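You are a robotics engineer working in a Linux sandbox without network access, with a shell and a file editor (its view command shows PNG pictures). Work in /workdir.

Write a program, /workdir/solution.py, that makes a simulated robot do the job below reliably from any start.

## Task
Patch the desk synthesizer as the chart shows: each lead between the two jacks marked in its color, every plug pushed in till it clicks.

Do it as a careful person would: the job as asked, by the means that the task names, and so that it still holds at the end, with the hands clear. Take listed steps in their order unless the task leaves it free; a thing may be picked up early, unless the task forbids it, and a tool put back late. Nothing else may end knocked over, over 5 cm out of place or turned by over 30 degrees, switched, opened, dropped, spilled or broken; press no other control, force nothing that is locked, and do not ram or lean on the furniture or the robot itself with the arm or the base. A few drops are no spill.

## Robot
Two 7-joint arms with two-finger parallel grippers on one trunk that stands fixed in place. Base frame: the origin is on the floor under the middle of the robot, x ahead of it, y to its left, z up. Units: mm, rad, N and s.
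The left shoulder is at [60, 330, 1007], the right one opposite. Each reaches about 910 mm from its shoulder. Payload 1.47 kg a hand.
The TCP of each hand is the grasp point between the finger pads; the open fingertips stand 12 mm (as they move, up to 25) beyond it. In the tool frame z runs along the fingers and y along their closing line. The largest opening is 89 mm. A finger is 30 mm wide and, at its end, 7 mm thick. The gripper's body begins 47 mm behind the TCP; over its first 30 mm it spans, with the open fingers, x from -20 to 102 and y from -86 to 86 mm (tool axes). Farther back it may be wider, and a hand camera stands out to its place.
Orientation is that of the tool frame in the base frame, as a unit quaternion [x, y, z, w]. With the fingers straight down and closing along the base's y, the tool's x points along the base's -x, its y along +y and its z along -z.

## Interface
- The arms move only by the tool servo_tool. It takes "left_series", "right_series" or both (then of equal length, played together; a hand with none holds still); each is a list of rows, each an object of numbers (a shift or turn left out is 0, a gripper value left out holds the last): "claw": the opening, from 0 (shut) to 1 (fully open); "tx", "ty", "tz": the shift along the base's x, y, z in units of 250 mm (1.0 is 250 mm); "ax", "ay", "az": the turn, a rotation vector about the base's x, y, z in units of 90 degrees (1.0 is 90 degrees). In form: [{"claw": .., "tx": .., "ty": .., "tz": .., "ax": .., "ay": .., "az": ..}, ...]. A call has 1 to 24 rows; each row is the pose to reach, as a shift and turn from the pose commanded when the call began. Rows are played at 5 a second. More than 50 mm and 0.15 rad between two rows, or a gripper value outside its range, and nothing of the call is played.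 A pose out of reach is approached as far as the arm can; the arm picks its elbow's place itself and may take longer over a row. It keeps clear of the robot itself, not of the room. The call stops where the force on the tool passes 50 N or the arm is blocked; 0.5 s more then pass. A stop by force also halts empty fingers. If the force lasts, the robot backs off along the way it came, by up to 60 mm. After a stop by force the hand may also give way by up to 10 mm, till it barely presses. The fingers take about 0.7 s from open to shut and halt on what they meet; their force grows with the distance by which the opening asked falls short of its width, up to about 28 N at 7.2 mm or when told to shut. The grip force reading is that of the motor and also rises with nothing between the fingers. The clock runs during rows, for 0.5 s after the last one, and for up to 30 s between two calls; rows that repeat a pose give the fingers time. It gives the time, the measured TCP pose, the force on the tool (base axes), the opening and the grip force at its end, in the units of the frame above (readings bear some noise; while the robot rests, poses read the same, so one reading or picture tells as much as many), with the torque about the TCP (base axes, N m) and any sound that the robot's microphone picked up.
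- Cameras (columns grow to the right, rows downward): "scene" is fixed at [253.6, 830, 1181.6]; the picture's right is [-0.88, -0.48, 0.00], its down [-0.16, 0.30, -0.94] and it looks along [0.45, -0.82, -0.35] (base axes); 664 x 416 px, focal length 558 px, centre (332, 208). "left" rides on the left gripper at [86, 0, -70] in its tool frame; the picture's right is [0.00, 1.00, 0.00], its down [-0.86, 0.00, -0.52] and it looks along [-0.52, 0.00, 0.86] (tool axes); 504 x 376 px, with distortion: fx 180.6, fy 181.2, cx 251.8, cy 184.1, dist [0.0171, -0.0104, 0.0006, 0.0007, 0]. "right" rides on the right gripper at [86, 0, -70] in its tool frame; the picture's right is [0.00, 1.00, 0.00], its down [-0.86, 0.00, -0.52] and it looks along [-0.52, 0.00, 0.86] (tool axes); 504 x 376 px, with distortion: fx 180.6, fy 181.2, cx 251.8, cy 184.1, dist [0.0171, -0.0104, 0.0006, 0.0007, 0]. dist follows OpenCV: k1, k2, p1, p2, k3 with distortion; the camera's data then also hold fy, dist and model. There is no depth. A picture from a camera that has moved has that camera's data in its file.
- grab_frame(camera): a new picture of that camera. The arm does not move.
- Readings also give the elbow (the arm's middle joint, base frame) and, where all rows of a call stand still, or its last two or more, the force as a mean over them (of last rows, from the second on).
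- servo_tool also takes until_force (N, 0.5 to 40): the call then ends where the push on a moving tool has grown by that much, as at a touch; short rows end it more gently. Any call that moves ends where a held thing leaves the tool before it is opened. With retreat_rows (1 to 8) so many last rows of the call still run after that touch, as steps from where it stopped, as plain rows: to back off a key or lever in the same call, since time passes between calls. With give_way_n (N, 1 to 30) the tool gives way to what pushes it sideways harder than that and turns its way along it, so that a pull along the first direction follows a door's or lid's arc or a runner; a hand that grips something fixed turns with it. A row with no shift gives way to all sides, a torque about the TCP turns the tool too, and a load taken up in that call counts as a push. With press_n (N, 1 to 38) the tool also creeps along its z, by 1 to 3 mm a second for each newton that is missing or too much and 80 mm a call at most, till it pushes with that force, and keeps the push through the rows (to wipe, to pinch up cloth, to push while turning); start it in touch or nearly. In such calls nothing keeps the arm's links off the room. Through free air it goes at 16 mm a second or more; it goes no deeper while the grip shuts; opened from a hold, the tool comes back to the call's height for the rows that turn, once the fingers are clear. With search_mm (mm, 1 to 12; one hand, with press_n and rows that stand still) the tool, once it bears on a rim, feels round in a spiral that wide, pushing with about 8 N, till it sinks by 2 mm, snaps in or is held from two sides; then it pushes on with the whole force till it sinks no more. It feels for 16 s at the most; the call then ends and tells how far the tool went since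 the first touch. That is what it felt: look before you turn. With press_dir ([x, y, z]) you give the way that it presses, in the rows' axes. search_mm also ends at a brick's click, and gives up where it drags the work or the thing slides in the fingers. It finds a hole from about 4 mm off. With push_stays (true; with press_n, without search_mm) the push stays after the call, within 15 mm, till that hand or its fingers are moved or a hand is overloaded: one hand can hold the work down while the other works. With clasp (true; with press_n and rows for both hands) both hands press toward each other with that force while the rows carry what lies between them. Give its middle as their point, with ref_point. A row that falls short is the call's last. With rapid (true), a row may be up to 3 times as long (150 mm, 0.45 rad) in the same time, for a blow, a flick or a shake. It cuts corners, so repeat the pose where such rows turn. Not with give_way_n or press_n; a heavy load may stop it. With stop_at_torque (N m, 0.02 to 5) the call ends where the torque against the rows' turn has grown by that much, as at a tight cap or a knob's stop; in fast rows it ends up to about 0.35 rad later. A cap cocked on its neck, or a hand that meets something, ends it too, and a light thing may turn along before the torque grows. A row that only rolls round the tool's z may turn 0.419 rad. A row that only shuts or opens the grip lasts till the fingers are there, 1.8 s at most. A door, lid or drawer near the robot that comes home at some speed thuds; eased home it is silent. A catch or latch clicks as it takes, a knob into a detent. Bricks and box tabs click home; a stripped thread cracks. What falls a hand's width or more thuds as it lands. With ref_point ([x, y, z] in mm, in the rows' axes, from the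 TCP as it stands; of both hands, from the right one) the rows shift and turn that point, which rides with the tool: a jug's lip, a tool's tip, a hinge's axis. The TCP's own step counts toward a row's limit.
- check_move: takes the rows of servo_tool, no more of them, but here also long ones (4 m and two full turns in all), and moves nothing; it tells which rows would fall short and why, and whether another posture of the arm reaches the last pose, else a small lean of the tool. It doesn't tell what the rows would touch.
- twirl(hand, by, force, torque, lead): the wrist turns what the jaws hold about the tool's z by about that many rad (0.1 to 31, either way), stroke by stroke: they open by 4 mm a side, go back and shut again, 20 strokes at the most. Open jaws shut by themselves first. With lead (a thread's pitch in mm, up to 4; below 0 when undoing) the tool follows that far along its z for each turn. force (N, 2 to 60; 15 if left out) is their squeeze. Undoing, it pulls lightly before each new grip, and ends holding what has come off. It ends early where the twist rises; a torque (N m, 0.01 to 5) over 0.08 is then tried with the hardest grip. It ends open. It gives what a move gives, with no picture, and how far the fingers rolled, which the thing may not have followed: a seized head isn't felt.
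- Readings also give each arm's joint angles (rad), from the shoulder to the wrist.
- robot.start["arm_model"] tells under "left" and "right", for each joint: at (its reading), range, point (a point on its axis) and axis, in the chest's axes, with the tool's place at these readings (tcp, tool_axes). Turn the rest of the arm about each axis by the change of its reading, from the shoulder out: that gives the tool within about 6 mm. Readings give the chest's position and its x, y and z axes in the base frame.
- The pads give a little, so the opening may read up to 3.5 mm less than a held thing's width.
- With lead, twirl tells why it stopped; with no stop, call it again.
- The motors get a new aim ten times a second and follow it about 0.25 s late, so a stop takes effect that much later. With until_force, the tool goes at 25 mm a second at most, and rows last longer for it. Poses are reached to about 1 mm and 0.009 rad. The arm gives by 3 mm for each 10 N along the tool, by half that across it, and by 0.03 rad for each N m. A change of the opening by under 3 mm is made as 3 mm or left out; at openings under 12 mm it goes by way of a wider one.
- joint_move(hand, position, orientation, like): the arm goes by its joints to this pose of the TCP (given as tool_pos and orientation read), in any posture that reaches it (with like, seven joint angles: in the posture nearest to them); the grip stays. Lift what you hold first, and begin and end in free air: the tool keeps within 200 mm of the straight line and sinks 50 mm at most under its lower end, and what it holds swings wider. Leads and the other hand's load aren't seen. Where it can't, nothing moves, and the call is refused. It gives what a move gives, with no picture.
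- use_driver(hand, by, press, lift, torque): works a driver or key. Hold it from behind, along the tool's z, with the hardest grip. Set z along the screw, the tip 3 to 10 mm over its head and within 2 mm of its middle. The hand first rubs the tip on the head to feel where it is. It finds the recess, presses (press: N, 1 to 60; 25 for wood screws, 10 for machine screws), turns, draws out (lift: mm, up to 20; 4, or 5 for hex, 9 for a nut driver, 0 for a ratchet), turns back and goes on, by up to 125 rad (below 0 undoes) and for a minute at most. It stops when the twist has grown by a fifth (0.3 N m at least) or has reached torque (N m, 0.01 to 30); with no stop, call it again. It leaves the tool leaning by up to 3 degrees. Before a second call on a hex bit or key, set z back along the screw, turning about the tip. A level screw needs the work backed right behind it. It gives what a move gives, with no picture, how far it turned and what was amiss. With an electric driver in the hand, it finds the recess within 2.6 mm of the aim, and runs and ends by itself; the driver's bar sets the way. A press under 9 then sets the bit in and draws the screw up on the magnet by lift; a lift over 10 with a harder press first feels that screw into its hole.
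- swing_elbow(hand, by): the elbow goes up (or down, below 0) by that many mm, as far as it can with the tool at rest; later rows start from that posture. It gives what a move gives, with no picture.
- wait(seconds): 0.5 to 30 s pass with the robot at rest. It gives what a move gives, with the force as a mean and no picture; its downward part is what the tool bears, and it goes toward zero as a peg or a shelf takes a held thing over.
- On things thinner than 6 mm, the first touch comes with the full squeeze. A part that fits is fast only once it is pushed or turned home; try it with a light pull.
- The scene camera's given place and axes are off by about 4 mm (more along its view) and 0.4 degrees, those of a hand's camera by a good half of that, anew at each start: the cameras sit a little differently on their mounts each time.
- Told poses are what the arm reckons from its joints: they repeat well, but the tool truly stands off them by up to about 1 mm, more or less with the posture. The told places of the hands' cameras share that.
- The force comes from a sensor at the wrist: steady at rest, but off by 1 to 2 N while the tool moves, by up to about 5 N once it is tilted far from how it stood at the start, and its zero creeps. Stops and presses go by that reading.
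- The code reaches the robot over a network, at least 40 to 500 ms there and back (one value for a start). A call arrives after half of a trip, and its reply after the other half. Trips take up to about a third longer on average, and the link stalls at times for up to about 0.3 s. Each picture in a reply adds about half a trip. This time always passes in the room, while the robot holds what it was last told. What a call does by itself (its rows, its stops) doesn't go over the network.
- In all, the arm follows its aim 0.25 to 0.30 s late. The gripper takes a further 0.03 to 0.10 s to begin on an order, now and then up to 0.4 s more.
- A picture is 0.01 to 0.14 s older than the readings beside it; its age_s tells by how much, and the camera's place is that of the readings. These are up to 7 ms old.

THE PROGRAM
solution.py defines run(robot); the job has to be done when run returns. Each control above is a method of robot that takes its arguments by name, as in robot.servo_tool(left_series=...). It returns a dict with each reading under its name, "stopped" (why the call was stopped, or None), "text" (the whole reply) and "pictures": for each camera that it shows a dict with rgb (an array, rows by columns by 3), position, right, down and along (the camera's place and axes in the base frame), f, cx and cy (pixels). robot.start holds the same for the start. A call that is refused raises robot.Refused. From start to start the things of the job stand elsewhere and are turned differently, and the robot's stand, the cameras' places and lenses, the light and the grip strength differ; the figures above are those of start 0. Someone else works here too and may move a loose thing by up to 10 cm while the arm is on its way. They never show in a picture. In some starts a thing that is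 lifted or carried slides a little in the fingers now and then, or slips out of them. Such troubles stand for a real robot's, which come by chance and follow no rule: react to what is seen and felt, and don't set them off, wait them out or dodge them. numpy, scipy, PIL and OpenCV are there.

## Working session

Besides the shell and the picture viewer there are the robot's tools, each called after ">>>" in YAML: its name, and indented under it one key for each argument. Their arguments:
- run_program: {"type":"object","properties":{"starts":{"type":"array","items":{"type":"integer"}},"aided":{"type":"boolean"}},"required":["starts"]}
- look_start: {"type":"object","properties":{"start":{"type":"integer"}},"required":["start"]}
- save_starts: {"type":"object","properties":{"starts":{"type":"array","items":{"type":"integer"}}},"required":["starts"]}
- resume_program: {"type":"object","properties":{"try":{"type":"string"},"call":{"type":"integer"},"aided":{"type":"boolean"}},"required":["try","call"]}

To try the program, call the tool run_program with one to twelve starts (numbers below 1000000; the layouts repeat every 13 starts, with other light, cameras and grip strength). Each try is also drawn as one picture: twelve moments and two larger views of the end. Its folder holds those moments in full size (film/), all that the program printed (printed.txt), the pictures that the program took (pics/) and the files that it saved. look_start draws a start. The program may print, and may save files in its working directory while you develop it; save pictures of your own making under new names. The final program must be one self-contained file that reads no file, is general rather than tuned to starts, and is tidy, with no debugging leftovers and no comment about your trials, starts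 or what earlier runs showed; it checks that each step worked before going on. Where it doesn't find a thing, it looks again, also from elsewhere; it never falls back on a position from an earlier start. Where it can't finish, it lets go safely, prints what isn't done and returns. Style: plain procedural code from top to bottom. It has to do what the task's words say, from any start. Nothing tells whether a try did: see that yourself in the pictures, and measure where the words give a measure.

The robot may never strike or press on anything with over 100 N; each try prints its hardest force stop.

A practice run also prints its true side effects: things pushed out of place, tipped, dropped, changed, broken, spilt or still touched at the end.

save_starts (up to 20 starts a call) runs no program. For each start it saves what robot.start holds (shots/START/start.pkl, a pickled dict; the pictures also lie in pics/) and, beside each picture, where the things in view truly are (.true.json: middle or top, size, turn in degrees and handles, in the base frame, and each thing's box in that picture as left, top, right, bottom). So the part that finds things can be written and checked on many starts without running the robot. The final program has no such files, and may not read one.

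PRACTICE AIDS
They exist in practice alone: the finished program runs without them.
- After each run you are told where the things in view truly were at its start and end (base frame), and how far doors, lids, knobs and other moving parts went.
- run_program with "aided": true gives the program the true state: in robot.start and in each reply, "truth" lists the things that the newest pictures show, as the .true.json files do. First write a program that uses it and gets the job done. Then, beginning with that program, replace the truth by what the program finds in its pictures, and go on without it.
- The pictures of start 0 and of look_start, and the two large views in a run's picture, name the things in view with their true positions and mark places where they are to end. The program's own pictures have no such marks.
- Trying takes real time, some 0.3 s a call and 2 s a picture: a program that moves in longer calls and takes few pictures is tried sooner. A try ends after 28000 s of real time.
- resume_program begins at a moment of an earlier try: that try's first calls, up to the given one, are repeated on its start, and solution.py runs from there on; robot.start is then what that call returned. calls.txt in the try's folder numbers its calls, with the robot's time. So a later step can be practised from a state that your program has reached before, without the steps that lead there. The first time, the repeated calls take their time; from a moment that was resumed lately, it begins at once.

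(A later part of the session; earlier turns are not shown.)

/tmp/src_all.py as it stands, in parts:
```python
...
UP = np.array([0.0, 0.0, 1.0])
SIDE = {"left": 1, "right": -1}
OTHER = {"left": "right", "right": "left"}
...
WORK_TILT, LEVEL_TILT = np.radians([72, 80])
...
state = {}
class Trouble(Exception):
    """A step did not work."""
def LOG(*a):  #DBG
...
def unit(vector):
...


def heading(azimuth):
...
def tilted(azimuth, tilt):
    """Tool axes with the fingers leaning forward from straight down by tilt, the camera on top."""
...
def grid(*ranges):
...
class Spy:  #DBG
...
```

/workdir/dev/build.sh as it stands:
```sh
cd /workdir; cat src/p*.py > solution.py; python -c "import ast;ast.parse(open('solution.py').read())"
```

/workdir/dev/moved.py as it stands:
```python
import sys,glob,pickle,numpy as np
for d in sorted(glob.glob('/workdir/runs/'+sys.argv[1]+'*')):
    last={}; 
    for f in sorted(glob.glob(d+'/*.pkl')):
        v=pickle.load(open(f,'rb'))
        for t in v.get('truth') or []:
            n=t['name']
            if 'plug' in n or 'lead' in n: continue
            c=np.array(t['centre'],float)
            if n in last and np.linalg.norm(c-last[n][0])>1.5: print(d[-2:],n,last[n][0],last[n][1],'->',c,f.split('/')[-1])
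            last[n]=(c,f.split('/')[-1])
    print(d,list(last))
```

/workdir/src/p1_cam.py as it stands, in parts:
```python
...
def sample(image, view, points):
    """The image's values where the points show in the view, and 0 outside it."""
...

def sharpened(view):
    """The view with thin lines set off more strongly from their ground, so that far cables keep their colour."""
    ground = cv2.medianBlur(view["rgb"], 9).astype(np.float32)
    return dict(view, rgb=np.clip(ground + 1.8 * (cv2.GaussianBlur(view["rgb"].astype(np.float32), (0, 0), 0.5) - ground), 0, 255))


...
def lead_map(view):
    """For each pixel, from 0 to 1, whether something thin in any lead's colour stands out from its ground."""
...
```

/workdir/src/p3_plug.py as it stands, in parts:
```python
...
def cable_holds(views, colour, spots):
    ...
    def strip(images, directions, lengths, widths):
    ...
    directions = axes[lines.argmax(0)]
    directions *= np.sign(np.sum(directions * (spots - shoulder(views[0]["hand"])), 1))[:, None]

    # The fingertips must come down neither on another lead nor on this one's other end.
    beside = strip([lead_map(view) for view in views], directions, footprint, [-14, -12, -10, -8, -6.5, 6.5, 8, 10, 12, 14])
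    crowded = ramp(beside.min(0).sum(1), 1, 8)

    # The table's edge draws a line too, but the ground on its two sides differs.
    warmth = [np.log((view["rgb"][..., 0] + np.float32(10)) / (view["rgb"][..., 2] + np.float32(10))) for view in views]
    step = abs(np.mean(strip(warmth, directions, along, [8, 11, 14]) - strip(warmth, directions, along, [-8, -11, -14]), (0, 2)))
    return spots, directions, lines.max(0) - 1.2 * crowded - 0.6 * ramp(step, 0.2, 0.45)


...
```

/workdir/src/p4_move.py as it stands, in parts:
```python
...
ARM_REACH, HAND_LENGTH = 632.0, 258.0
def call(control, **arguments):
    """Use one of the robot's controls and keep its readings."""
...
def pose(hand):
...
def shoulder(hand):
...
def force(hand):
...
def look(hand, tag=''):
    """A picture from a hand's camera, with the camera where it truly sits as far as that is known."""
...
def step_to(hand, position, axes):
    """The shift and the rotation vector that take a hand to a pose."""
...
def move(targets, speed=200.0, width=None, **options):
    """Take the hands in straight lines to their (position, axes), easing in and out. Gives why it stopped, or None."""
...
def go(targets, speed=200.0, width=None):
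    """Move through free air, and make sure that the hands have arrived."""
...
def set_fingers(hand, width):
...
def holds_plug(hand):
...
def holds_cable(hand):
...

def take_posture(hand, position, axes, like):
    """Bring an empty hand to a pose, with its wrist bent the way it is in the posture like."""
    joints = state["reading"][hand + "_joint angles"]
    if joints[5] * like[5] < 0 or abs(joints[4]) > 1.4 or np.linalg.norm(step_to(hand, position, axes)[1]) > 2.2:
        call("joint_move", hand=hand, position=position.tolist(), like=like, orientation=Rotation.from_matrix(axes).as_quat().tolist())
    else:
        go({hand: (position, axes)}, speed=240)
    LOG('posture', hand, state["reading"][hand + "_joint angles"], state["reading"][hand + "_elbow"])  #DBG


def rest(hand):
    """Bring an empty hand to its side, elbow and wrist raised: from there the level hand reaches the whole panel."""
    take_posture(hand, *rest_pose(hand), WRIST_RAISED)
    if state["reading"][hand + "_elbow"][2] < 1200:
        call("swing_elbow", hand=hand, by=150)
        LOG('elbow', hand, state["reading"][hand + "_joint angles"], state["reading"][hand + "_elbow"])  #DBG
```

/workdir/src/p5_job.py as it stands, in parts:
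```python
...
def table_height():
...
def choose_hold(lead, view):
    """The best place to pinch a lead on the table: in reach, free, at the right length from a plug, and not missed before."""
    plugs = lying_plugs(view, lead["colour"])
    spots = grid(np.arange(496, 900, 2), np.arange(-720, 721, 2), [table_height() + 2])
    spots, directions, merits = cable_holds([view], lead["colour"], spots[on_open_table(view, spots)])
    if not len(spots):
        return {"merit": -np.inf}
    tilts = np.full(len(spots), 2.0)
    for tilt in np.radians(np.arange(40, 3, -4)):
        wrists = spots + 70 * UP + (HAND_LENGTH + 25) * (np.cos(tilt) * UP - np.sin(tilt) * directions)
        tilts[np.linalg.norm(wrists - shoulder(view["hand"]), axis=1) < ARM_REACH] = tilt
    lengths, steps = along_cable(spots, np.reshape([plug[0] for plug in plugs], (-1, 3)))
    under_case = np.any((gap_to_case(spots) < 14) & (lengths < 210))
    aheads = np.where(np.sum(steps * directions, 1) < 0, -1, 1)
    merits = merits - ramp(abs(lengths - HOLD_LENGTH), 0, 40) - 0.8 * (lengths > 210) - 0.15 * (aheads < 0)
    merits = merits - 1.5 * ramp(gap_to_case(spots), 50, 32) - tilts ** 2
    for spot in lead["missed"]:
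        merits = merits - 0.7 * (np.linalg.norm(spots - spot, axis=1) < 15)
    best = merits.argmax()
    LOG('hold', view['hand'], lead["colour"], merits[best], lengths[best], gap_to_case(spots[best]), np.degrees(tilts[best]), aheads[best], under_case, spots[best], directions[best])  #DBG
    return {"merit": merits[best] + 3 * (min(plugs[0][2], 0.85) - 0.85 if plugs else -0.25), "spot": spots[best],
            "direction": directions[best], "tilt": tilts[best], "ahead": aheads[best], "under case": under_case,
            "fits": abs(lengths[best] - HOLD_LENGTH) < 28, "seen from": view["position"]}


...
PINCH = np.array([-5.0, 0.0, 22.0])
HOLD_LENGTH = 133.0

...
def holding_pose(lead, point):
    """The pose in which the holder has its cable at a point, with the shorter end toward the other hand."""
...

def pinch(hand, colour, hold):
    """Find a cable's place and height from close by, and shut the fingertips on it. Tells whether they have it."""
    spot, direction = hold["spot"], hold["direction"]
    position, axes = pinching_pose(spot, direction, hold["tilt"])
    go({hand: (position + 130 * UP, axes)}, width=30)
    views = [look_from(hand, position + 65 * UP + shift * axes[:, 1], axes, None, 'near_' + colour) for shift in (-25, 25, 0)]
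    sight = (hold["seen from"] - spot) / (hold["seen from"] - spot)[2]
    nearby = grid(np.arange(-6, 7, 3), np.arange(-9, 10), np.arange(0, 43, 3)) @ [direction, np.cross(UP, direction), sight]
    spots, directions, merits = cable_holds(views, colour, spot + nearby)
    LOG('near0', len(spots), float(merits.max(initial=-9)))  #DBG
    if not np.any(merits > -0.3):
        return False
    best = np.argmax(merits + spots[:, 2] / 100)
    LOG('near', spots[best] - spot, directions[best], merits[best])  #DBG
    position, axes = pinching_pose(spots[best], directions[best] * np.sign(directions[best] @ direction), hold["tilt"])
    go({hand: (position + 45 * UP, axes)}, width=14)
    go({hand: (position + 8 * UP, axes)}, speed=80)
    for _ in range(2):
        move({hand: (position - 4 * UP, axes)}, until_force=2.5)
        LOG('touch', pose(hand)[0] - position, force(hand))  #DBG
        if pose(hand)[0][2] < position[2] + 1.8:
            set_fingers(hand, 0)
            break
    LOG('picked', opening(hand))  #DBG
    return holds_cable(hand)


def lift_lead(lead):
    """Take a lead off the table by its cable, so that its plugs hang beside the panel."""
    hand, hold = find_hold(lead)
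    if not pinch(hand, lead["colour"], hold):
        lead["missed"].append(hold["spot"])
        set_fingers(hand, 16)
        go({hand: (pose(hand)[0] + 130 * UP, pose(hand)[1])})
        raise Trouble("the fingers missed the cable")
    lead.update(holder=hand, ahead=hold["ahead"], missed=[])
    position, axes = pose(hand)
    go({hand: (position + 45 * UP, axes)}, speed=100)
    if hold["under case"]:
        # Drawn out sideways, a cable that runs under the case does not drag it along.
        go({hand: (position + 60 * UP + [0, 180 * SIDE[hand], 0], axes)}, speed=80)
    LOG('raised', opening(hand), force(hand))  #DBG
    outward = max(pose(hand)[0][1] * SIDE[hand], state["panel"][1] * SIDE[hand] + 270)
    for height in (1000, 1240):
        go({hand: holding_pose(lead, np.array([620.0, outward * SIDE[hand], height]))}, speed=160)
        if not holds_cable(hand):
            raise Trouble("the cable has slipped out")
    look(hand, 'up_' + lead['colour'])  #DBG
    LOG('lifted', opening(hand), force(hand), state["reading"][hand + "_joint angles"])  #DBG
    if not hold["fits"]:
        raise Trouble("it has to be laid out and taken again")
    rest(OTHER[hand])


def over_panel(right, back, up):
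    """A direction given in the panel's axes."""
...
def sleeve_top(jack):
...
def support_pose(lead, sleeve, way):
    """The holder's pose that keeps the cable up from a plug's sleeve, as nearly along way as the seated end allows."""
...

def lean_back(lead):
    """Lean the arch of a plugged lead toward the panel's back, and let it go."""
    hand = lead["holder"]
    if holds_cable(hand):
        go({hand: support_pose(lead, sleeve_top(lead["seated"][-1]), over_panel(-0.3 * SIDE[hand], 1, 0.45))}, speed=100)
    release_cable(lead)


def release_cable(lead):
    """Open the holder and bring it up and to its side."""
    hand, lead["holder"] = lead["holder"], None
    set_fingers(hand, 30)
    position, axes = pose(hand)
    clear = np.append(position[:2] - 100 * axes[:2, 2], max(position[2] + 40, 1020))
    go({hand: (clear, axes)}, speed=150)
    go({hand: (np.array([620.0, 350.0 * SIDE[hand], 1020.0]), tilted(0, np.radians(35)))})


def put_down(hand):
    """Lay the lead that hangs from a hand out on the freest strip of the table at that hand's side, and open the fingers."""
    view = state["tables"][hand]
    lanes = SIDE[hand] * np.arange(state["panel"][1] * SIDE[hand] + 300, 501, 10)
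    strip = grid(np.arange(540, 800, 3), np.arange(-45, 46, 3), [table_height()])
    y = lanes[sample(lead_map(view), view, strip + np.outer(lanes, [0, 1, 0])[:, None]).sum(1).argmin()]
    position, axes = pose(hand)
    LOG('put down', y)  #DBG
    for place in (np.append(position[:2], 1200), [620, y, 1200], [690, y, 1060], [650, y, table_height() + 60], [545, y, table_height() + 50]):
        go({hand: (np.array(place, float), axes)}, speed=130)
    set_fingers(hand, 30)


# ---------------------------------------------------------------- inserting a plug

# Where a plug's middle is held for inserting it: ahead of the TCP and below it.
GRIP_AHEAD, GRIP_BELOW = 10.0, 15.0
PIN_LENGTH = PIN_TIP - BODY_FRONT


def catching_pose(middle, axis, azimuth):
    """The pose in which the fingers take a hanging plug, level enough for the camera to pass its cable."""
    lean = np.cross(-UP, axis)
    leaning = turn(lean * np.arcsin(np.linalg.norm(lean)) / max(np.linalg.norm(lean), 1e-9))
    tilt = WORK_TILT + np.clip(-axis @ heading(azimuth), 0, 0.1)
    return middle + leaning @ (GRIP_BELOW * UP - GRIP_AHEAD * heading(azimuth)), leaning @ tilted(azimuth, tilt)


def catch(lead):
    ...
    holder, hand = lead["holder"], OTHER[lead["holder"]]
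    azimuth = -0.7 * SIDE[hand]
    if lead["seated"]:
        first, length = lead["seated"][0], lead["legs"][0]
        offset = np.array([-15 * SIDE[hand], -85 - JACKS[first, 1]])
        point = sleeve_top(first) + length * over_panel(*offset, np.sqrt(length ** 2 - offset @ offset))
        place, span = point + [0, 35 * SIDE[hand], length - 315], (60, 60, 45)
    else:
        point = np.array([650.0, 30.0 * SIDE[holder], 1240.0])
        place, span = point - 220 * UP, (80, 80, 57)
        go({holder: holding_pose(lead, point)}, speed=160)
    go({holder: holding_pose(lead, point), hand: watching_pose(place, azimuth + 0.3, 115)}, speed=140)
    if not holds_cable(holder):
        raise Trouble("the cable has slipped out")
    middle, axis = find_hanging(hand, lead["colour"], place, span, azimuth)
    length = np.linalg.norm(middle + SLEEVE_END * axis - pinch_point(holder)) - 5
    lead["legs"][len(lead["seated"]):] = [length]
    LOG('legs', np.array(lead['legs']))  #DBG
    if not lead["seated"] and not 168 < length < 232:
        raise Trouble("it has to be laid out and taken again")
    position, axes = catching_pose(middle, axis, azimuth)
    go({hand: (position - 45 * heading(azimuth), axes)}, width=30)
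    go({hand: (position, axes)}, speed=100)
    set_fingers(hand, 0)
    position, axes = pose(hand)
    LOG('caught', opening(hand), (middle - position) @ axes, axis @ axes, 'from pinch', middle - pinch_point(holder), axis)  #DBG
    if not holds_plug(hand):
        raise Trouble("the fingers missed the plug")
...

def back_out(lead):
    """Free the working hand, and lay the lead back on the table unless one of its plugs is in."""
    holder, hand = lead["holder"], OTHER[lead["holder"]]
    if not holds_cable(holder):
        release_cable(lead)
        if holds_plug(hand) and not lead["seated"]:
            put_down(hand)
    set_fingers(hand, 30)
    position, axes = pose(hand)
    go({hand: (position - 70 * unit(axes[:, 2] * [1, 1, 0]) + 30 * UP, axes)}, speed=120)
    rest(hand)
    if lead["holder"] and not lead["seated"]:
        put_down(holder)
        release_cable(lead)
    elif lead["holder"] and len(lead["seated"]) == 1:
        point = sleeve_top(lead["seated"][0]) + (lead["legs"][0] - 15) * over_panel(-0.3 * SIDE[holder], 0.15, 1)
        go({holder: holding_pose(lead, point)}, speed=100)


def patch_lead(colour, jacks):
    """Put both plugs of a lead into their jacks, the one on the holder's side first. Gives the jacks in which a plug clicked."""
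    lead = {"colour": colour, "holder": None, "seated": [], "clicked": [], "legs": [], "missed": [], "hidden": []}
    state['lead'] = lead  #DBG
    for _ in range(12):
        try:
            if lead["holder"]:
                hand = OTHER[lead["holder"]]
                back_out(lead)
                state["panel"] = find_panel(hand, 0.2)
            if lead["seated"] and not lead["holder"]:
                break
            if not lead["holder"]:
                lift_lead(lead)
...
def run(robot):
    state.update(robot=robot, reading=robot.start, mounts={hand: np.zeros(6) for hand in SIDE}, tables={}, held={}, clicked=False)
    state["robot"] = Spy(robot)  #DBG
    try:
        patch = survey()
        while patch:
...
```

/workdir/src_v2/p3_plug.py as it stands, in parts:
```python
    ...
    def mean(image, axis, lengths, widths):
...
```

```bash
cd /workdir && cp -r src src_v3 && python3 - <<'E'
import re
def sub(f,a,b):
    s=open(f).read(); assert s.count(a)==1,(f,a,s.count(a)); open(f,'w').write(s.replace(a,b))
f='src/p4_move.py'
s=open(f).read()
i=s.index('def take_posture'); j=s.index('def rest(hand)')
s=s[:i]+'''def take_posture(hand, position, axes, like):
    """Bring an empty hand to a pose, with its arm bent the way it is in the posture like."""
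    joints = np.array(state["reading"][hand + "_joint angles"])
    if joints[5] * like[5] > 0 and abs(joints[[0, 2, 4]]).max() < 1.4 and np.linalg.norm(step_to(hand, position, axes)[1]) < 2.2:
        go({hand: (position, axes)}, speed=240)
        LOG('posture', hand, state["reading"][hand + "_joint angles"], state["reading"][hand + "_elbow"])  #DBG
        return
    for _ in range(5):
        try:
            call("joint_move", hand=hand, position=position.tolist(), like=like, orientation=Rotation.from_matrix(axes).as_quat().tolist())
            LOG('posture by joints', hand, state["reading"][hand + "_joint angles"], state["reading"][hand + "_elbow"])  #DBG
            return
        except Trouble:
            LOG('refused', hand, pose(hand)[0], joints)  #DBG
            move({hand: (pose(hand)[0] + [-30, 0, 20], pose(hand)[1])})
    raise Trouble("an arm found no way to its posture")


'''+s[j:]
open(f,'w').write(s)

f='src/p5_job.py'
s=open(f).read()
i=s.index('def lean_back'); j=s.index('# ---------------------------------------------------------------- inserting a plug')
s=s[:i]+'''def lean_back(lead):
    """Bend the arch of a plugged lead toward the panel's back, and let it go where it no longer springs into the fingers."""
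    hand = lead["holder"]
    for up in (0.45, 1.1) if holds_cable(hand) else ():
        go({hand: support_pose(lead, sleeve_top(lead["seated"][-1]), over_panel(-0.3 * SIDE[hand], 1, up))}, speed=100)
    release_cable(lead)


def release_cable(lead):
    """Open the holder, draw it off the cable with care, and bring it to its side."""
    hand, lead["holder"] = lead["holder"], None
    set_fingers(hand, 30)
    position, axes = pose(hand)
    look(hand, 'open_' + lead['colour'])  #DBG
    if state.get('dip') and lead["seated"]:  #DBG
        move({hand: (position + 25 * axes[:, 2] + 10 * UP, axes)}, until_force=5); look(hand, 'dip_' + lead['colour'])  #DBG
    clear = np.append(position[:2] - 100 * axes[:2, 2], max(position[2] + 40, 1020))
    for _ in range(3):
        if not lead["seated"] or not move({hand: (clear, axes)}, until_force=3.5):
            break
        # The arch has caught on a finger. It slides off once its plugs lie straight ahead of the wide open hand.
        LOG('HOOKED', pose(hand)[0], force(hand))  #DBG
        look(hand, 'hook_' + lead['colour']); look(OTHER[hand], 'hook_' + lead['colour'])  #DBG
        foot = np.mean([sleeve_top(jack) for jack in lead["seated"]], 0)
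        move({hand: (foot - 110 * axes[:, 2] + 15 * UP, axes)}, speed=60, width=89)
        look(hand, 'unhook_' + lead['colour']); look(OTHER[hand], 'unhook_' + lead['colour'])  #DBG
        clear = foot - 240 * axes[:, 2] + 15 * UP
    go({hand: (np.append(clear[:2], max(clear[2], 1020)), axes)}, speed=150)
    go({hand: (np.array([600.0, 350.0 * SIDE[hand], 1030.0]), tilted(0, np.radians(35)))})


def free_lane(hand):
    """The y of the barest strip of table at a hand's side, as that hand last saw it."""
    view = state["tables"][hand]
    lanes = state["panel"][1] + SIDE[hand] * np.arange(290, 501, 10)
    strips = grid(np.arange(540, 800, 3), np.arange(-45, 46, 3), [table_height()]) + np.outer(lanes, [0, 1, 0])[:, None]
    warmths = sample(warmth(view), view, strips)
    return lanes[np.sum(sample(lead_map(view), view, strips) + 0.3 * (abs(warmths - np.median(warmths)) > 0.4), 1).argmin()]


def put_down(hand):
    """Drag the lead that hangs from a hand out along a free strip of the table, so that it lies without kinks, and let it go."""
    y = free_lane(hand)
    position, axes = pose(hand)
    along = tilted(np.arctan2(y - shoulder(hand)[1], 700), np.radians(50))[:, 2]
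    LOG('put down', y)  #DBG
    go({hand: (np.append(position[:2], 1200), axes)}, speed=130)
    axes = Rotation.align_vectors([along], [axes[:, 2]])[0].as_matrix() @ axes
    for x, height in ((640, 460), (790, 310), (700, 215), (615, 135), (540, 60)):
        go({hand: (np.array([x, y, table_height() + height]), axes)}, speed=130)
    look(hand, 'laid')  #DBG
    set_fingers(hand, 30)
    go({hand: (pose(hand)[0] - 50 * along + 30 * UP, axes)}, speed=100)


'''+s[j:]
open(f,'w').write(s)
sub(f,'''    tilt = WORK_TILT + np.clip(-axis @ heading(azimuth), 0, 0.1)
''','''    pitch = np.arcsin(axis @ heading(azimuth))
    wrist_clear = np.arccos(max(table_height() + 135 - middle[2], -HAND_LENGTH) / HAND_LENGTH)
    tilt = min(WORK_TILT + np.clip(-pitch, 0, 0.1), wrist_clear - pitch)
''')
sub(f,'''level enough for the camera to pass its cable."""''','''level enough for the camera to pass its cable, the wrist off the table."""''')
sub(f,'HOLD_LENGTH = 133.0','HOLD_LENGTH = 128.0')
sub(f,'abs(lengths[best] - HOLD_LENGTH) < 28','abs(lengths[best] - HOLD_LENGTH) < 30')
sub(f,'''lead.update(holder=hand, ahead=hold["ahead"], missed=[])''','''lead.update(holder=hand, ahead=hold["ahead"], missed=[], tries=3 * hold["fits"])''')
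sub(f,'''    if not lead["seated"] and not 168 < length < 232:
        raise''','''    if not lead["seated"] and not 165 < length < 240:
        lead["tries"] = 0
        raise''')
sub(f,'''        point = np.array([650.0, 30.0 * SIDE[holder], 1240.0])
        place, span = point - 220 * UP, (80, 80, 57)
''','''        point = hanging_point(holder)
        place, span = point - 226 * UP, (80, 80, 63)
''')
sub(f,'''def pinch(hand, colour, hold):''','''def hanging_point(hand):
    """Where a holder shows its lead to the other hand."""
    return np.array([650.0, 30.0 * SIDE[hand], 1240.0])


def pinch(hand, colour, hold):''')
s=open(f).read()
i=s.index('def back_out'); j=s.index('def patch_lead')
s=s[:i]+'''def back_out(lead):
    """Free the working hand. Hold the lead up for another try, or lay it back on the table if this hold is no good."""
    holder, hand = lead["holder"], OTHER[lead["holder"]]
    lead["tries"] -= 1
    if not holds_cable(holder):
        release_cable(lead)
        if holds_plug(hand) and not lead["seated"]:
            put_down(hand)
    set_fingers(hand, 30)
    position, axes = pose(hand)
    go({hand: (position - 70 * unit(axes[:, 2] * [1, 1, 0]) + 30 * UP, axes)}, speed=120)
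    rest(hand)
    if not lead["holder"]:
        return
    if len(lead["seated"]) == 1:
        point = sleeve_top(lead["seated"][0]) + (lead["legs"][0] - 15) * over_panel(-0.3 * SIDE[holder], 0.15, 1)
        go({holder: holding_pose(lead, point)}, speed=100)
    elif not lead["seated"] and lead["tries"] > 0:
        go({holder: holding_pose(lead, hanging_point(holder))}, speed=130)
    elif not lead["seated"]:
        put_down(holder)
        release_cable(lead)


'''+s[j:]
s=s.replace('''    if lead["holder"]:
        back_out(lead)
    if lead["holder"]:''','''    if lead["holder"]:
        lead["tries"] = 0
        back_out(lead)
    if lead["holder"]:''')
open(f,'w').write(s)
sub('src/p3_plug.py','''    warmth = [np.log((view["rgb"][..., 0] + np.float32(10)) / (view["rgb"][..., 2] + np.float32(10))) for view in views]
    step = abs(np.mean(strip(warmth, directions, along, [8, 11, 14]) - strip(warmth, directions, along, [-8, -11, -14]), (0, 2)))''','''    grounds = [warmth(view) for view in views]
    step = abs(np.mean(strip(grounds, directions, along, [8, 11, 14]) - strip(grounds, directions, along, [-8, -11, -14]), (0, 2)))''')
sub('src/p1_cam.py','''def sharpened(view):''','''def warmth(view):
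    return np.log((view["rgb"][..., 0] + np.float32(10)) / (view["rgb"][..., 2] + np.float32(10)))


def sharpened(view):''')
E
python3 -c "
from scipy.spatial.transform import Rotation as R; import numpy as np, scipy; print(scipy.__version__)
a=np.array([.76,0.1,-.64]);b=np.array([.43,-.25,-.87]); r=R.align_vectors([a],[b])[0]; print(r.as_rotvec(), np.cross(b,a))"; grep -n "def patch_lead" -A40 src/p5_job.py | head -5
```

```text
1.16.1
[ 0.25920929 -0.40508011  0.24451727] [ 0.247 -0.386  0.233]
491:def patch_lead(colour, jacks):
492-    """Put both plugs of a lead into their jacks, the one on the holder's side first. Gives the jacks in which a plug clicked."""
493-    lead = {"colour": colour, "holder": None, "seated": [], "clicked": [], "legs": [], "missed": [], "hidden": []}
494-    state['lead'] = lead  #DBG
495-    for _ in range(12):
```

```bash
cd /workdir && python3 - <<'E'
def sub(f,a,b):
    s=open(f).read(); assert s.count(a)==1,(f,a,s.count(a)); open(f,'w').write(s.replace(a,b))
f='src/p5_job.py'
sub(f,'''    if not hold["fits"]:
''','''    if lead["colour"] in state['lay']:  #DBG
        state['lay'].remove(lead["colour"]); lead["tries"] = 0; hold["fits"] = False  #DBG
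    if not hold["fits"]:
''')
sub(f,'''    state["robot"] = Spy(robot)  #DBG
''','''    state["robot"] = Spy(robot)  #DBG
    state.update(dip=True, lay=['blue', 'orange'])  #DBG
''')
E
sh dev/build.sh
```

```text
(no output)
```

>>> run_program:
  starts: [28,31,34,29]
  aided: true

```text
start 28: the program ran to its end; ended at 1289 s after 845 calls; force stops 0; side effects: none; picture: runs/035_start28/film.png
truly, at the start (base frame, mm): red patch lead middle [617.0, 180.0, 744.0]; red plug middle [705.0, 243.0, 746.0], turned -63.0 degrees; red plug middle [720.0, 201.0, 746.0], turned -67.0 degrees; blue patch lead middle [739.0, -426.0, 743.0]; blue plug middle [846.0, -426.0, 746.0], turned -101.0 degrees; blue plug middle [839.0, -466.0, 746.0], turned -101.0 degrees; green patch lead middle [659.0, 189.0, 744.0]; green plug middle [760.0, 149.0, 746.0], turned -121.0 degrees; green plug middle [736.0, 119.0, 746.0], turned -123.0 degrees; yellow patch lead middle [644.0, -345.0, 743.0]; yellow plug middle [754.0, -335.0, 746.0], turned -94.0 degrees; yellow plug middle [743.0, -375.0, 746.0], turned -95.0 degrees; orange patch lead middle [503.0, 379.0, 742.0]; orange plug middle [607.0, 355.0, 746.0], turned -114.0 degrees; orange plug middle [591.0, 318.0, 746.0], turned -114.0 degrees; purple patch lead middle [558.0, -411.0, 743.0]
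truly, at the end (base frame, mm): red patch lead middle [678.0, 65.0, 874.0]; red plug middle [647.0, 178.0, 808.0], turned -137.0 degrees; red plug middle [646.0, -47.0, 808.0], turned -124.0 degrees; blue patch lead middle [707.0, 109.0, 873.0]; blue plug middle [633.0, 111.0, 808.0], turned 103.0 degrees; blue plug middle [686.0, 153.0, 808.0], turned 106.0 degrees; green patch lead middle [696.0, 50.0, 851.0]; green plug middle [659.0, 19.0, 809.0], turned 85.0 degrees; green plug middle [626.0, 78.0, 808.0], turned 38.0 degrees; yellow patch lead middle [642.0, -116.0, 889.0]; yellow plug middle [632.0, -114.0, 809.0], turned 107.0 degrees; yellow plug middle [599.0, -55.0, 808.0], turned 103.0 degrees; orange patch lead middle [636.0, -36.0, 890.0]; orange plug middle [619.0, 45.0, 808.0], turned -119.0 degrees; orange plug middle [593.0, -89.0, 808.0], turned -123.0 degrees; purple patch lead middle [661.0, -26.0, 867.0]
green lead: it has to be laid out and taken again
green 2; blue lead: it has to be laid out and taken again
blue 2; red 2; yellow 2; purple lead: the jack does not show at its place
purple 2; orange lead: it has to be laid out and taken again
orange 2;

start 31: the program ran to its end; ended at 1451 s after 1025 calls; force stops 0; side effects: none; picture: runs/035_start31/film.png
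truly, at the start (base frame, mm): red patch lead middle [584.0, 282.0, 746.0]; red plug middle [682.0, 273.0, 746.0], turned 93.0 degrees; red plug middle [671.0, 224.0, 746.0], turned 53.0 degrees; blue patch lead middle [719.0, -439.0, 743.0]; blue plug middle [819.0, -477.0, 746.0], turned -121.0 degrees; blue plug middle [798.0, -511.0, 746.0], turned -121.0 degrees; green patch lead middle [656.0, 216.0, 743.0]; green plug middle [760.0, 188.0, 746.0], turned -116.0 degrees; green plug middle [740.0, 153.0, 746.0], turned -114.0 degrees; yellow patch lead middle [564.0, -351.0, 743.0]; yellow plug middle [667.0, -322.0, 746.0], turned -85.0 degrees; yellow plug middle [670.0, -362.0, 746.0], turned -85.0 degrees; orange patch lead middle [590.0, 264.0, 746.0]; orange plug middle [663.0, 339.0, 746.0], turned -58.0 degrees; orange plug middle [695.0, 301.0, 746.0], turned -63.0 degrees; purple patch lead middle [666.0, -378.0, 744.0]
truly, at the end (base frame, mm): red patch lead middle [715.0, -54.0, 885.0]; red plug middle [709.0, 60.0, 808.0], turned -105.0 degrees; red plug middle [718.0, -165.0, 808.0], turned -113.0 degrees; blue patch lead middle [766.0, -8.0, 873.0]; blue plug middle [750.0, 37.0, 808.0], turned -80.0 degrees; blue plug middle [698.0, -7.0, 808.0], turned -75.0 degrees; green patch lead middle [763.0, -59.0, 865.0]; green plug middle [693.0, -40.0, 808.0], turned -127.0 degrees; green plug middle [728.0, -97.0, 808.0], turned -125.0 degrees; yellow patch lead middle [737.0, -211.0, 883.0]; yellow plug middle [707.0, -232.0, 808.0], turned 125.0 degrees; yellow plug middle [672.0, -174.0, 808.0], turned 70.0 degrees; orange patch lead middle [694.0, -152.0, 898.0]; orange plug middle [666.0, -208.0, 808.0], turned 54.0 degrees; orange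 plug middle [688.0, -74.0, 808.0], turned 55.0 degrees; purple patch lead middle [714.0, -145.0, 895.0]
green 2; blue lead: it has to be laid out and taken again
blue 2; red lead: the fingers missed the cable
red 2; yellow lead: the pin did not find its hole
yellow lead: the pin did not find its hole
yellow lead: the pin did not find its hole
yellow 2; purple 2; orange lead: it has to be laid out and taken again
orange 2;

start 34: the program ran to its end; ended at 1440 s after 893 calls; force stops 0; side effects: none; picture: runs/035_start34/film.png
truly, at the start (base frame, mm): red patch lead middle [768.0, 152.0, 743.0]; red plug middle [827.0, 146.0, 746.0], turned -56.0 degrees; red plug middle [849.0, 112.0, 746.0], turned -56.0 degrees; blue patch lead middle [737.0, -472.0, 744.0]; blue plug middle [840.0, -512.0, 746.0], turned -123.0 degrees; blue plug middle [804.0, -553.0, 746.0], turned -125.0 degrees; green patch lead middle [630.0, 118.0, 743.0]; green plug middle [721.0, 174.0, 746.0], turned -69.0 degrees; green plug middle [735.0, 137.0, 746.0], turned -69.0 degrees; yellow patch lead middle [644.0, -336.0, 743.0]; yellow plug middle [751.0, -330.0, 746.0], turned -97.0 degrees; yellow plug middle [746.0, -369.0, 746.0], turned -97.0 degrees; orange patch lead middle [756.0, 347.0, 743.0]; orange plug middle [855.0, 306.0, 746.0], turned -124.0 degrees; orange plug middle [833.0, 272.0, 746.0], turned -124.0 degrees; purple patch lead middle [706.0, -440.0, 743.0]
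truly, at the end (base frame, mm): red patch lead middle [666.0, -48.0, 879.0]; red plug middle [642.0, 57.0, 808.0], turned -128.0 degrees; red plug middle [654.0, -168.0, 808.0], turned -120.0 degrees; blue patch lead middle [699.0, -21.0, 865.0]; blue plug middle [683.0, 34.0, 808.0], turned -77.0 degrees; blue plug middle [632.0, -10.0, 808.0], turned -69.0 degrees; green patch lead middle [567.0, -70.0, 791.0]; green plug middle [627.0, -44.0, 808.0], turned -123.0 degrees; green plug middle [584.0, 4.0, 749.0], turned 136.0 degrees; yellow patch lead middle [669.0, -208.0, 893.0]; yellow plug middle [645.0, -235.0, 808.0], turned 112.0 degrees; yellow plug middle [608.0, -178.0, 809.0], turned 110.0 degrees; orange patch lead middle [647.0, -149.0, 894.0]; orange plug middle [604.0, -212.0, 808.0], turned 61.0 degrees; orange plug middle [623.0, -77.0, 809.0], turned 64.0 degrees; purple patch lead middle [650.0, -148.0, 893.0]
green lead: it has to be laid out and taken again
green lead: a hand could not get to its place
green 1; blue lead: it has to be laid out and taken again
blue 2; red lead: it has to be laid out and taken again
red 2; yellow 2; purple 2; orange lead: it has to be laid out and taken again
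orange 2;

start 29: the program ran to its end; ended at 1151 s after 767 calls; force stops 0; side effects: none; picture: runs/035_start29/film.png
truly, at the start (base frame, mm): red patch lead middle [693.0, 405.0, 744.0]; red plug middle [797.0, 412.0, 746.0], turned -97.0 degrees; red plug middle [797.0, 378.0, 746.0], turned -96.0 degrees; blue patch lead middle [713.0, -221.0, 743.0]; blue plug middle [820.0, -219.0, 746.0], turned -100.0 degrees; blue plug middle [813.0, -259.0, 746.0], turned -100.0 degrees; green patch lead middle [628.0, 276.0, 743.0]; green plug middle [719.0, 331.0, 746.0], turned -70.0 degrees; green plug middle [733.0, 293.0, 746.0], turned -70.0 degrees; yellow patch lead middle [601.0, -219.0, 743.0]; yellow plug middle [699.0, -177.0, 746.0], turned -79.0 degrees; yellow plug middle [708.0, -217.0, 746.0], turned -76.0 degrees; orange patch lead middle [598.0, 436.0, 743.0]; orange plug middle [687.0, 506.0, 746.0], turned -63.0 degrees; orange plug middle [695.0, 461.0, 747.0], turned -55.0 degrees; purple patch lead middle [614.0, -314.0, 743.0]
truly, at the end (base frame, mm): red patch lead middle [679.0, 98.0, 877.0]; red plug middle [638.0, 209.0, 808.0], turned -116.0 degrees; red plug middle [667.0, -14.0, 808.0], turned -115.0 degrees; blue patch lead middle [689.0, 145.0, 885.0]; blue plug middle [681.0, 189.0, 809.0], turned -72.0 degrees; blue plug middle [633.0, 141.0, 808.0], turned -63.0 degrees; green patch lead middle [702.0, 99.0, 870.0]; green plug middle [671.0, 54.0, 808.0], turned 60.0 degrees; green plug middle [631.0, 107.0, 809.0], turned 58.0 degrees; yellow patch lead middle [655.0, -63.0, 892.0]; yellow plug middle [622.0, -28.0, 809.0], turned -62.0 degrees; yellow plug middle [662.0, -82.0, 808.0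], turned -63.0 degrees; orange patch lead middle [648.0, 3.0, 900.0]; orange plug middle [620.0, -62.0, 808.0], turned 68.0 degrees; orange plug middle [629.0, 74.0, 809.0], turned 59.0 degrees; purple patch lead middle [673.0, 7.0, 883.0]
green 2; blue lead: it has to be laid out and taken again
blue 2; red 2; yellow 2; purple 2; orange lead: it has to be laid out and taken again
orange 2;
```

```bash
cd /workdir; for s in 28 31 34 29; do echo == $s; grep -E "TROUBLE|short|pop|thud|put down|HOOK|refused|blocked|^ *[0-9.]+ panel .*\[[0-9]+, [0-9]+, [0-9]+" runs/035_start$s/log.txt | sed -E 's/(panel \[[^]]*\] [-0-9.]+).*/\1/' | cut -c1-190; grep legs runs/035_start$s/log.txt | grep , | cut -c13- | tr '\n' ' '; echo; done
```

```text
== 28
  29.4 panel [688.91, -111.75, 796.17] -1.64
  63.9 panel [687.58, -112.87, 796.31] -1.59
  95.3 TROUBLE green it has to be laid out and taken again 3.2 88.9
 100.9 put down 297.13
 140.1 panel [687.54, -112.62, 796.64] -1.57
 308.9 TROUBLE blue it has to be laid out and taken again 29.9 2.9
 316.6 put down -592.62
 357.9 panel [688.08, -112.51, 796.65] -1.6
 887.9 TROUBLE purple the jack does not show at its place 12.2 2.9
 912.1 panel [667.74, 17.46, 796.68] -11.47
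1055.4 TROUBLE orange it has to be laid out and taken again 3.2 29.9
1062.2 put down 437.46
1101.5 panel [667.23, 17.18, 796.67] -11.46
1244.0 HOOKED [641.7, -81.8, 927.4] [-1.1, 0.7, -4.6]
[206.17, 79.65] [197.27, 92.19] [198.99, 84.81] [207.47, 88.19] [208.6, 88.04] [188.53, 86.81] 
== 31
  27.0 panel [738.66, -99.33, 797.35] -9.01
  57.4 panel [737.47, -96.79, 796.79] -8.76
 218.4 TROUBLE blue it has to be laid out and taken again 30.1 3.2
 224.1 put down -596.79
 261.8 panel [737.58, -96.81, 796.72] -9.05
 392.6 HOOKED [783.1, 15.6, 913.8] [-1.0, -0.3, -3.8]
 434.9 TROUBLE red the fingers missed the cable 16.0 88.8
 567.9 HOOKED [743.1, -146.0, 877.8] [-0.6, -0.3, -3.7]
 684.8 TROUBLE yellow the pin did not find its hole 12.0 2.9
 708.3 panel [737.39, -96.78, 796.72] -9.06
 774.1 TROUBLE yellow the pin did not find its hole 12.5 2.9
 797.5 panel [738.02, -96.86, 796.77] -9.06
 863.4 TROUBLE yellow the pin did not find its hole 12.5 2.9
 870.3 put down -586.86
 910.0 panel [737.73, -96.47, 796.7] -8.88
1240.8 TROUBLE orange it has to be laid out and taken again 2.9 30.1
1246.7 put down 403.53
1283.7 panel [737.46, -97.09, 796.65] -8.93
1409.0 HOOKED [704.6, -199.5, 904.5] [-0.7, 0.1, -4.2]
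[200.97, 81.08] [200.63, 71.59] [211.52, 45.31] [218.2, 80.22] [178.88, 104.06] [200.1, 68.42] 
== 34
  30.1 panel [673.97, -98.67, 798.11] -7.92
  67.1 panel [673.11, -102.5, 796.46] -8.17
 106.5 TROUBLE green it has to be laid out and taken again 3.2 88.8
 112.4 put down 237.5
 151.6 panel [673.27, -101.44, 796.71] -8.13
 263.4 short [(array([ 3.70268657, -0.84579337,  7.1140349 ]), array([ 0.0034005 , -0.00956329, -0.013152  ])), (array([-0.49294047,  0.60694878, -6.1939608 ]), array([0.00940148, 0.00518678
 295.7 short [(array([-2.7      ,  3.6      ,  8.4140349]), array([ 0.00167662, -0.00534034,  0.00123838]))] [[0.616, 0.904, -0.166, 2.11, 0.305, -1.185, 0.087]]
 296.9 short [(array([-0.6      , -1.6      , -9.4859651]), array([-0.00561911, -0.00447233,  0.00070358]))] [[0.63, 0.852, -0.164, 2.136, 0.318, -1.166, 0.075]]
 296.9 TROUBLE green a hand could not get to its place 3.6 20.4
 318.7 panel [673.11, -101.55, 796.7] -8.08
 329.9 HOOKED [701.1, -94.7, 903.7] [-1.2, -0.9, 1.1]
 379.9 TROUBLE blue it has to be laid out and taken again 88.8 3.2
 387.6 put down -601.55
 429.2 panel [672.79, -102.27, 796.59] -7.93
 643.2 TROUBLE red it has to be laid out and taken again 2.4 70.0
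 650.9 put down 257.73
 691.9 panel [673.18, -101.38, 796.71] -8.1
 944.9 short [(array([-0.73535887, -6.8117991 ,  5.8       ]), array([-0.01044454, -0.01125302, -0.01604723]))] [[1.182, 1.241, -0.202, 1.21, 1.225, -0.698, -0.6]]
1215.3 TROUBLE orange it has to be laid out and taken again 2.8 30.0
1223.5 put down 248.62
1262.9 panel [673.37, -101.93, 796.72] -8.14
[212.24, 63.54] [200.63, 72.38] [171.9, 78.85] [207.94, 81.33] [213.8, 77.91] [202.97, 80.84] 
== 29
  27.4 panel [683.0, 53.13, 793.12] -3.71
  58.5 panel [680.7, 52.61, 796.6] -3.55
 234.1 TROUBLE blue it has to be laid out and taken again 29.9 2.4
 241.0 put down -407.39
 280.2 panel [680.82, 52.72, 796.7] -3.64
 411.6 HOOKED [715.8, 170.5, 911.0] [-0.3, -2.8, -4.2]
 744.5 HOOKED [649.7, -41.0, 902.2] [-0.2, -2.0, -0.7]
 934.6 TROUBLE orange it has to be laid out and taken again 2.9 29.9
 941.3 put down 342.72
 980.7 panel [680.25, 52.89, 796.71] -3.77
[209.5, 82.79] [198.67, 72.43] [195.47, 80.99] [236.6, 50.41] [204.32, 84.01] [203.76, 86.76] 
```

```bash
cd /workdir && ls -l --time-style=full-iso runs/035_start28/001* runs/035_start*/log.txt | cut -c30-; grep -v -E " look | panel " runs/035_start28/log.txt | awk '$1>640 && $1<890' | grep -v push| cut -c1-170 | tail -42; python3 dev/moved.py 035_start28
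```

```text
79 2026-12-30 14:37:07.405993652 +0000 runs/035_start28/001_l_table.pkl
81 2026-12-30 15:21:25.262533817 +0000 runs/035_start28/log.txt
79 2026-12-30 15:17:51.546543414 +0000 runs/035_start29/log.txt
13 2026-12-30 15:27:32.946517304 +0000 runs/035_start31/log.txt
13 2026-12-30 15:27:56.026682394 +0000 runs/035_start34/log.txt
 688.8 lifted 2.9 [1.0, 0.4, -0.1] [-0.276, -0.091, -0.014, 1.571, 0.553, 1.175, -1.916]
 692.1 posture by joints left [-0.009, 0.387, -0.431, 2.536, -1.042, -1.4, 0.302] [215.1, 352.9, 1260.1]
 704.4 hanging yellow [659.93, -41.18, 1001.27] [0.04, 0.0, -1.0] 0.03 [659.67, -41.0, 1001.67] [0.06, -0.02, -1.0] 0.01
 712.5 hanging yellow [659.45, -40.99, 1002.17] [0.07, 0.0, -1.0] 0.05
 712.5 legs [207.47]
 717.2 caught 12.2 [-11.34, -0.66, 13.58] [-0.95, -0.0, 0.31] from pinch [9.43, -10.86, -237.49] [0.07, 0.0, -1.0]
 722.9 hole [-0.47, -0.03, -0.0] 1
 730.8    ! servo_tool stopped in row 6 (left hand): the force on the tool changed by as much as was asked; the c None
 730.8 down [0.45, 0.06, 13.77] [0.9, -0.4, 0.4]
 733.6    ! servo_tool stopped in row 10 (left hand): it sank and bears again, or is held from two sides; the com None
 733.6 search [1.95, -0.54, 4.87] [0.1, -0.3, 0.5]
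 738.0    ! servo_tool None snap
 752.1 hanging yellow [610.35, -194.02, 912.83] [0.08, 0.11, -0.99] 0.05 [610.15, -193.69, 911.96] [0.22, -0.02, -0.98] 0.04
 759.6 hanging yellow [609.39, -193.22, 913.69] [0.09, 0.11, -0.99] 0.03 [609.32, -193.21, 913.94] [0.1, 0.1, -0.99] 0.03
 759.6 legs [207.47, 88.19]
 764.8 caught 12.2 [-11.19, 0.36, 13.85] [-0.95, 0.01, 0.3] from pinch [9.46, 37.34, -111.48] [0.09, 0.11, -0.99]
 768.4 hole [-0.54, -0.59, 0.0] 4
 776.6 down [1.32, 0.14, 9.37] [3.3, -1.5, 2.3]
 783.2    ! servo_tool None snap
 812.8 posture by joints left [-0.548, 0.346, 0.12, 2.564, -1.082, -1.243, 0.188] [190.0, 402.2, 1265.0]
 812.8 lying purple []
 812.8 lying purple [([660.0, -390.0, 745.9], 1.0), ([662.0, -452.0, 745.9], 0.97)]
 812.8 hold right purple 0.94 127.14 103.94 4.0 1 False [536.0, -384.0, 741.95] [1.0, 0.09, 0.0]
 814.7 posture right [-0.295, 0.031, 0.262, 2.332, 0.061, 0.171, -0.094] [121.0, -333.9, 1298.0]
 816.4 lying purple [([662.0, -390.0, 745.9], 0.98), ([662.0, -452.0, 745.9], 0.96)]
 816.4 hold right purple 0.94 127.14 102.81 4.0 1 False [538.0, -384.0, 741.95] [1.0, 0.09, 0.0]
 823.9 near0 59 0.95
 823.9 near [-2.99, -0.26, 0.0] [1.0, 0.09, 0.0] 0.9506349
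 828.8    ! servo_tool stopped in row 2 (right hand): the force on the tool changed by as much as was asked; the  None
 828.8 touch [0.7, -0.05, 0.17] [0.6, -0.1, 1.0]
 829.9 picked 3.2
 831.6 raised 3.2 [0.8, -0.4, 0.0]
 839.2 lifted 2.9 [1.0, 0.2, 0.0] [-0.461, -0.093, 0.15, 1.574, 0.579, 1.18, -1.936]
 840.7 posture left [-0.546, 0.347, 0.12, 2.564, -1.084, -1.243, 0.188] [190.0, 402.2, 1265.0]
 853.7 hanging purple [658.28, -48.57, 1006.78] [-0.03, 0.02, -1.0] 0.04 [657.85, -48.16, 1006.8] [0.0, -0.03, -1.0] 0.02
 861.3 hanging purple [656.76, -45.22, 1007.4] [-0.03, 0.02, -1.0] 0.13
 868.6 hanging purple [659.16, -43.54, 1003.67] [-0.04, 0.01, -1.0] 0.03 [658.82, -43.14, 1003.54] [0.01, -0.06, -1.0] 0.01
 876.8 hanging purple [658.99, -43.54, 1003.43] [-0.05, 0.03, -1.0] 0.03 [659.1, -43.55, 1003.29] [-0.02, 0.03, -1.0] 0.05
 876.8 legs [206.72]
 883.3 caught 12.2 [-12.78, 0.71, 13.4] [-0.97, -0.0, 0.25] from pinch [8.87, -13.48, -236.44] [-0.05, 0.03, -1.0]
 887.9 hole None 0
 887.9 TROUBLE purple the jack does not show at its place 12.2 2.9
/workdir/runs/035_start28 []
```

```bash
cd /workdir && grep -v -E " look | panel " runs/035_start34/log.txt | awk '$1>215 && $1<345' | cut -c1-250; grep -v -E " panel " runs/035_start31/log.txt | awk '$1>600 && $1<690' | cut -c1-170
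```

```text
 221.9 down [-0.35, 0.44, 10.12] [-1.4, -0.8, 4.3]
 223.0 push [-0.45, 0.24, 6.62] [-1.6, -0.7, 4.9]
 224.2 push [-0.65, 0.14, 5.42] [-3.1, -1.3, 8.9]
 225.4 push [-0.75, 0.14, 4.62] [-3.1, -1.3, 12.3]
 226.6 push [-0.55, 0.24, 4.12] [-3.9, -1.5, 15.4]
 227.7    ! servo_tool None snap
 227.7 push [-0.35, 0.14, -0.08] [-0.2, -0.4, 12.9]
 242.8 hanging green [610.8, -114.7, 975.45] [0.11, -0.31, -0.94] 0.03
 250.6 hanging green [610.33, -114.98, 975.93] [0.12, -0.31, -0.94] 0.04 [610.26, -114.98, 976.09] [0.11, -0.31, -0.94] 0.02
 250.6 legs [212.24, 63.54]
 256.5 caught 11.6 [-12.38, 0.14, 13.28] [-0.98, 0.0, 0.21] from pinch [16.23, -61.19, -65.14] [0.11, -0.31, -0.94]
 261.0 hole [-0.57, -1.24, -0.0] 4
 263.4 short [(array([ 3.70268657, -0.84579337,  7.1140349 ]), array([ 0.0034005 , -0.00956329, -0.013152  ])), (array([-0.49294047,  0.60694878, -6.1939608 ]), array([0.00940148, 0.00518678, 0.00066996]))] [[0.635, 0.892, -0.175, 2.136, 0.3, -1.19, 
 270.8    ! servo_tool stopped in row 6 (right hand): the force on the tool changed by as much as was asked (hand None
 270.8 down [2.6, -1.35, 15.49] [5.0, -1.4, -0.1]
 280.7    ! servo_tool stopped in row 10 (right hand): it sank and bears again, or is held from two sides; the co None
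 280.7 search [1.2, -0.25, 7.09] [6.4, -0.5, -0.2]
 281.8 push [1.1, -0.25, 7.09] [0.8, -1.6, 6.8]
 283.0 push [1.0, -0.25, 6.99] [-1.9, -1.7, 11.0]
 284.1 push [1.0, -0.45, 6.09] [-1.5, -1.4, 14.1]
 285.3 push [0.9, -0.45, 5.69] [-2.1, -2.4, 18.2]
 286.4 push [1.4, -0.25, 5.39] [-3.8, -0.8, 22.0]
 287.6 push [1.2, -0.25, 4.79] [-2.1, -1.5, 25.4]
 295.7 short [(array([-2.7      ,  3.6      ,  8.4140349]), array([ 0.00167662, -0.00534034,  0.00123838]))] [[0.616, 0.904, -0.166, 2.11, 0.305, -1.185, 0.087]]
 296.9 short [(array([-0.6      , -1.6      , -9.4859651]), array([-0.00561911, -0.00447233,  0.00070358]))] [[0.63, 0.852, -0.164, 2.136, 0.318, -1.166, 0.075]]
 296.9 TROUBLE green a hand could not get to its place 3.6 20.4
 303.2 posture right [0.119, 0.419, -0.56, 2.531, -1.019, -1.45, 0.337] [222.2, -338.8, 1256.7]
 306.2 design None 1.2
 308.9 design [670.0, -100.0, 796.7, -0.14] 1.81
 318.7 posture right [0.15, 0.426, -0.593, 2.525, -1.019, -1.459, 0.337] [223.0, -335.1, 1256.0]
 329.9    ! servo_tool stopped in row 2 (left hand): the force on the tool changed by as much as was asked; the c None
 329.9 HOOKED [701.1, -94.7, 903.7] [-1.2, -0.9, 1.1]
 600.3 look 119 right near_yellow
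 600.3 near0 84 0.99
 600.3 near [5.91, 1.04, 0.0] [0.98, 0.17, 0.0] 0.98722255
 604.4    ! servo_tool stopped in row 2 (right hand): the force on the tool changed by as much as was asked; the  None
 604.4 touch [-0.0, -0.87, 0.39] [0.2, 0.1, 1.0]
 605.4 picked 3.2
 607.0 raised 3.2 [0.4, 0.0, -0.3]
 614.2 look 120 right up_yellow
 614.2 lifted 3.2 [0.4, -0.1, -1.1] [-0.134, -0.073, -0.106, 1.531, 0.483, 1.203, -1.82]
 617.1 posture by joints left [0.028, 0.396, -0.466, 2.536, -1.031, -1.415, 0.304] [216.8, 349.0, 1258.9]
 626.0 look 121 left far_yellow
 628.3 look 122 left far_yellow
 628.3 hanging yellow [659.22, -43.82, 1002.09] [-0.17, 0.17, -0.97] 0.12 [658.61, -43.01, 1000.28] [0.11, -0.08, -0.99] 0.05
 630.0 look 123 left close_yellow
 632.9 look 124 left close_yellow
 634.8 look 125 left close_yellow
 634.8 hanging yellow [658.93, -45.03, 1002.67] [-0.14, 0.11, -0.98] 0.11
 639.1 look 126 left far_yellow
 641.4 look 127 left far_yellow
 641.4 hanging yellow [660.36, -45.2, 1001.11] [-0.11, 0.11, -0.99] 0.09 [660.37, -45.29, 1001.43] [-0.09, 0.06, -0.99] 0.08
 643.1 look 128 left close_yellow
 646.0 look 129 left close_yellow
 647.9 look 130 left close_yellow
 647.9 hanging yellow [659.08, -45.04, 1002.44] [-0.11, 0.1, -0.99] 0.1
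 647.9 legs [207.69]
 652.5 caught 12.5 [-12.4, -0.54, 12.85] [-0.98, 0.0, 0.21] from pinch [8.85, -13.93, -236.92] [-0.11, 0.1, -0.99]
 657.8 look 131 left above_yellow
 657.8 hole [-0.1, 0.47, 0.0] 1
 659.5 look 132 left hover_yellow
 664.2    ! servo_tool stopped in row 5 (left hand): the force on the tool changed by as much as was asked; the c None
 664.2 down [0.27, 0.01, 15.34] [0.2, -0.2, 0.6]
 681.4 search [-5.43, 1.11, 14.54] [-2.0, -3.0, 8.4]
 684.8 TROUBLE yellow the pin did not find its hole 12.0 2.9
 684.8 look 133 left trouble
 684.8 look 134 right trouble
```

```bash
cd /workdir && ls runs/035_start28/ | grep -E "yellow|purple|table" | sed -n 1,200p | tail -52 | head -36| tr '\n' ' '; python3 dev/pick.py 4 0.9 35:28:open_yellow,dip_yellow,end_yellow,up_purple 35:31:123,125,128,130,131,132,133,134 35:34:hover_green,trouble_green,open_green,end_green
```

```text
115_l_far_yellow.pkl 116_l_far_yellow.pkl 117_l_close_yellow.pkl 118_l_close_yellow.pkl 119_l_close_yellow.pkl 120_l_above_yellow.pkl 121_l_hover_yellow.pkl 122_l_far_yellow.pkl 123_l_far_yellow.pkl 124_l_close_yellow.pkl 125_l_close_yellow.pkl 126_l_close_yellow.pkl 127_l_above_yellow.pkl 128_l_hover_yellow.pkl 129_r_open_yellow.pkl 130_r_dip_yellow.pkl 131_l_end_yellow.pkl 132_r_table.pkl 133_r_near_purple.pkl 134_r_near_purple.pkl 135_r_near_purple.pkl 136_r_up_purple.pkl 137_l_far_purple.pkl 138_l_far_purple.pkl 139_l_close_purple.pkl 140_l_close_purple.pkl 141_l_close_purple.pkl 142_l_far_purple.pkl 143_l_far_purple.pkl 144_l_close_purple.pkl 145_l_close_purple.pkl 146_l_close_purple.pkl 147_l_above_purple.pkl 154_l_far_purple.pkl 155_l_far_purple.pkl 156_l_close_purple.pkl 
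```

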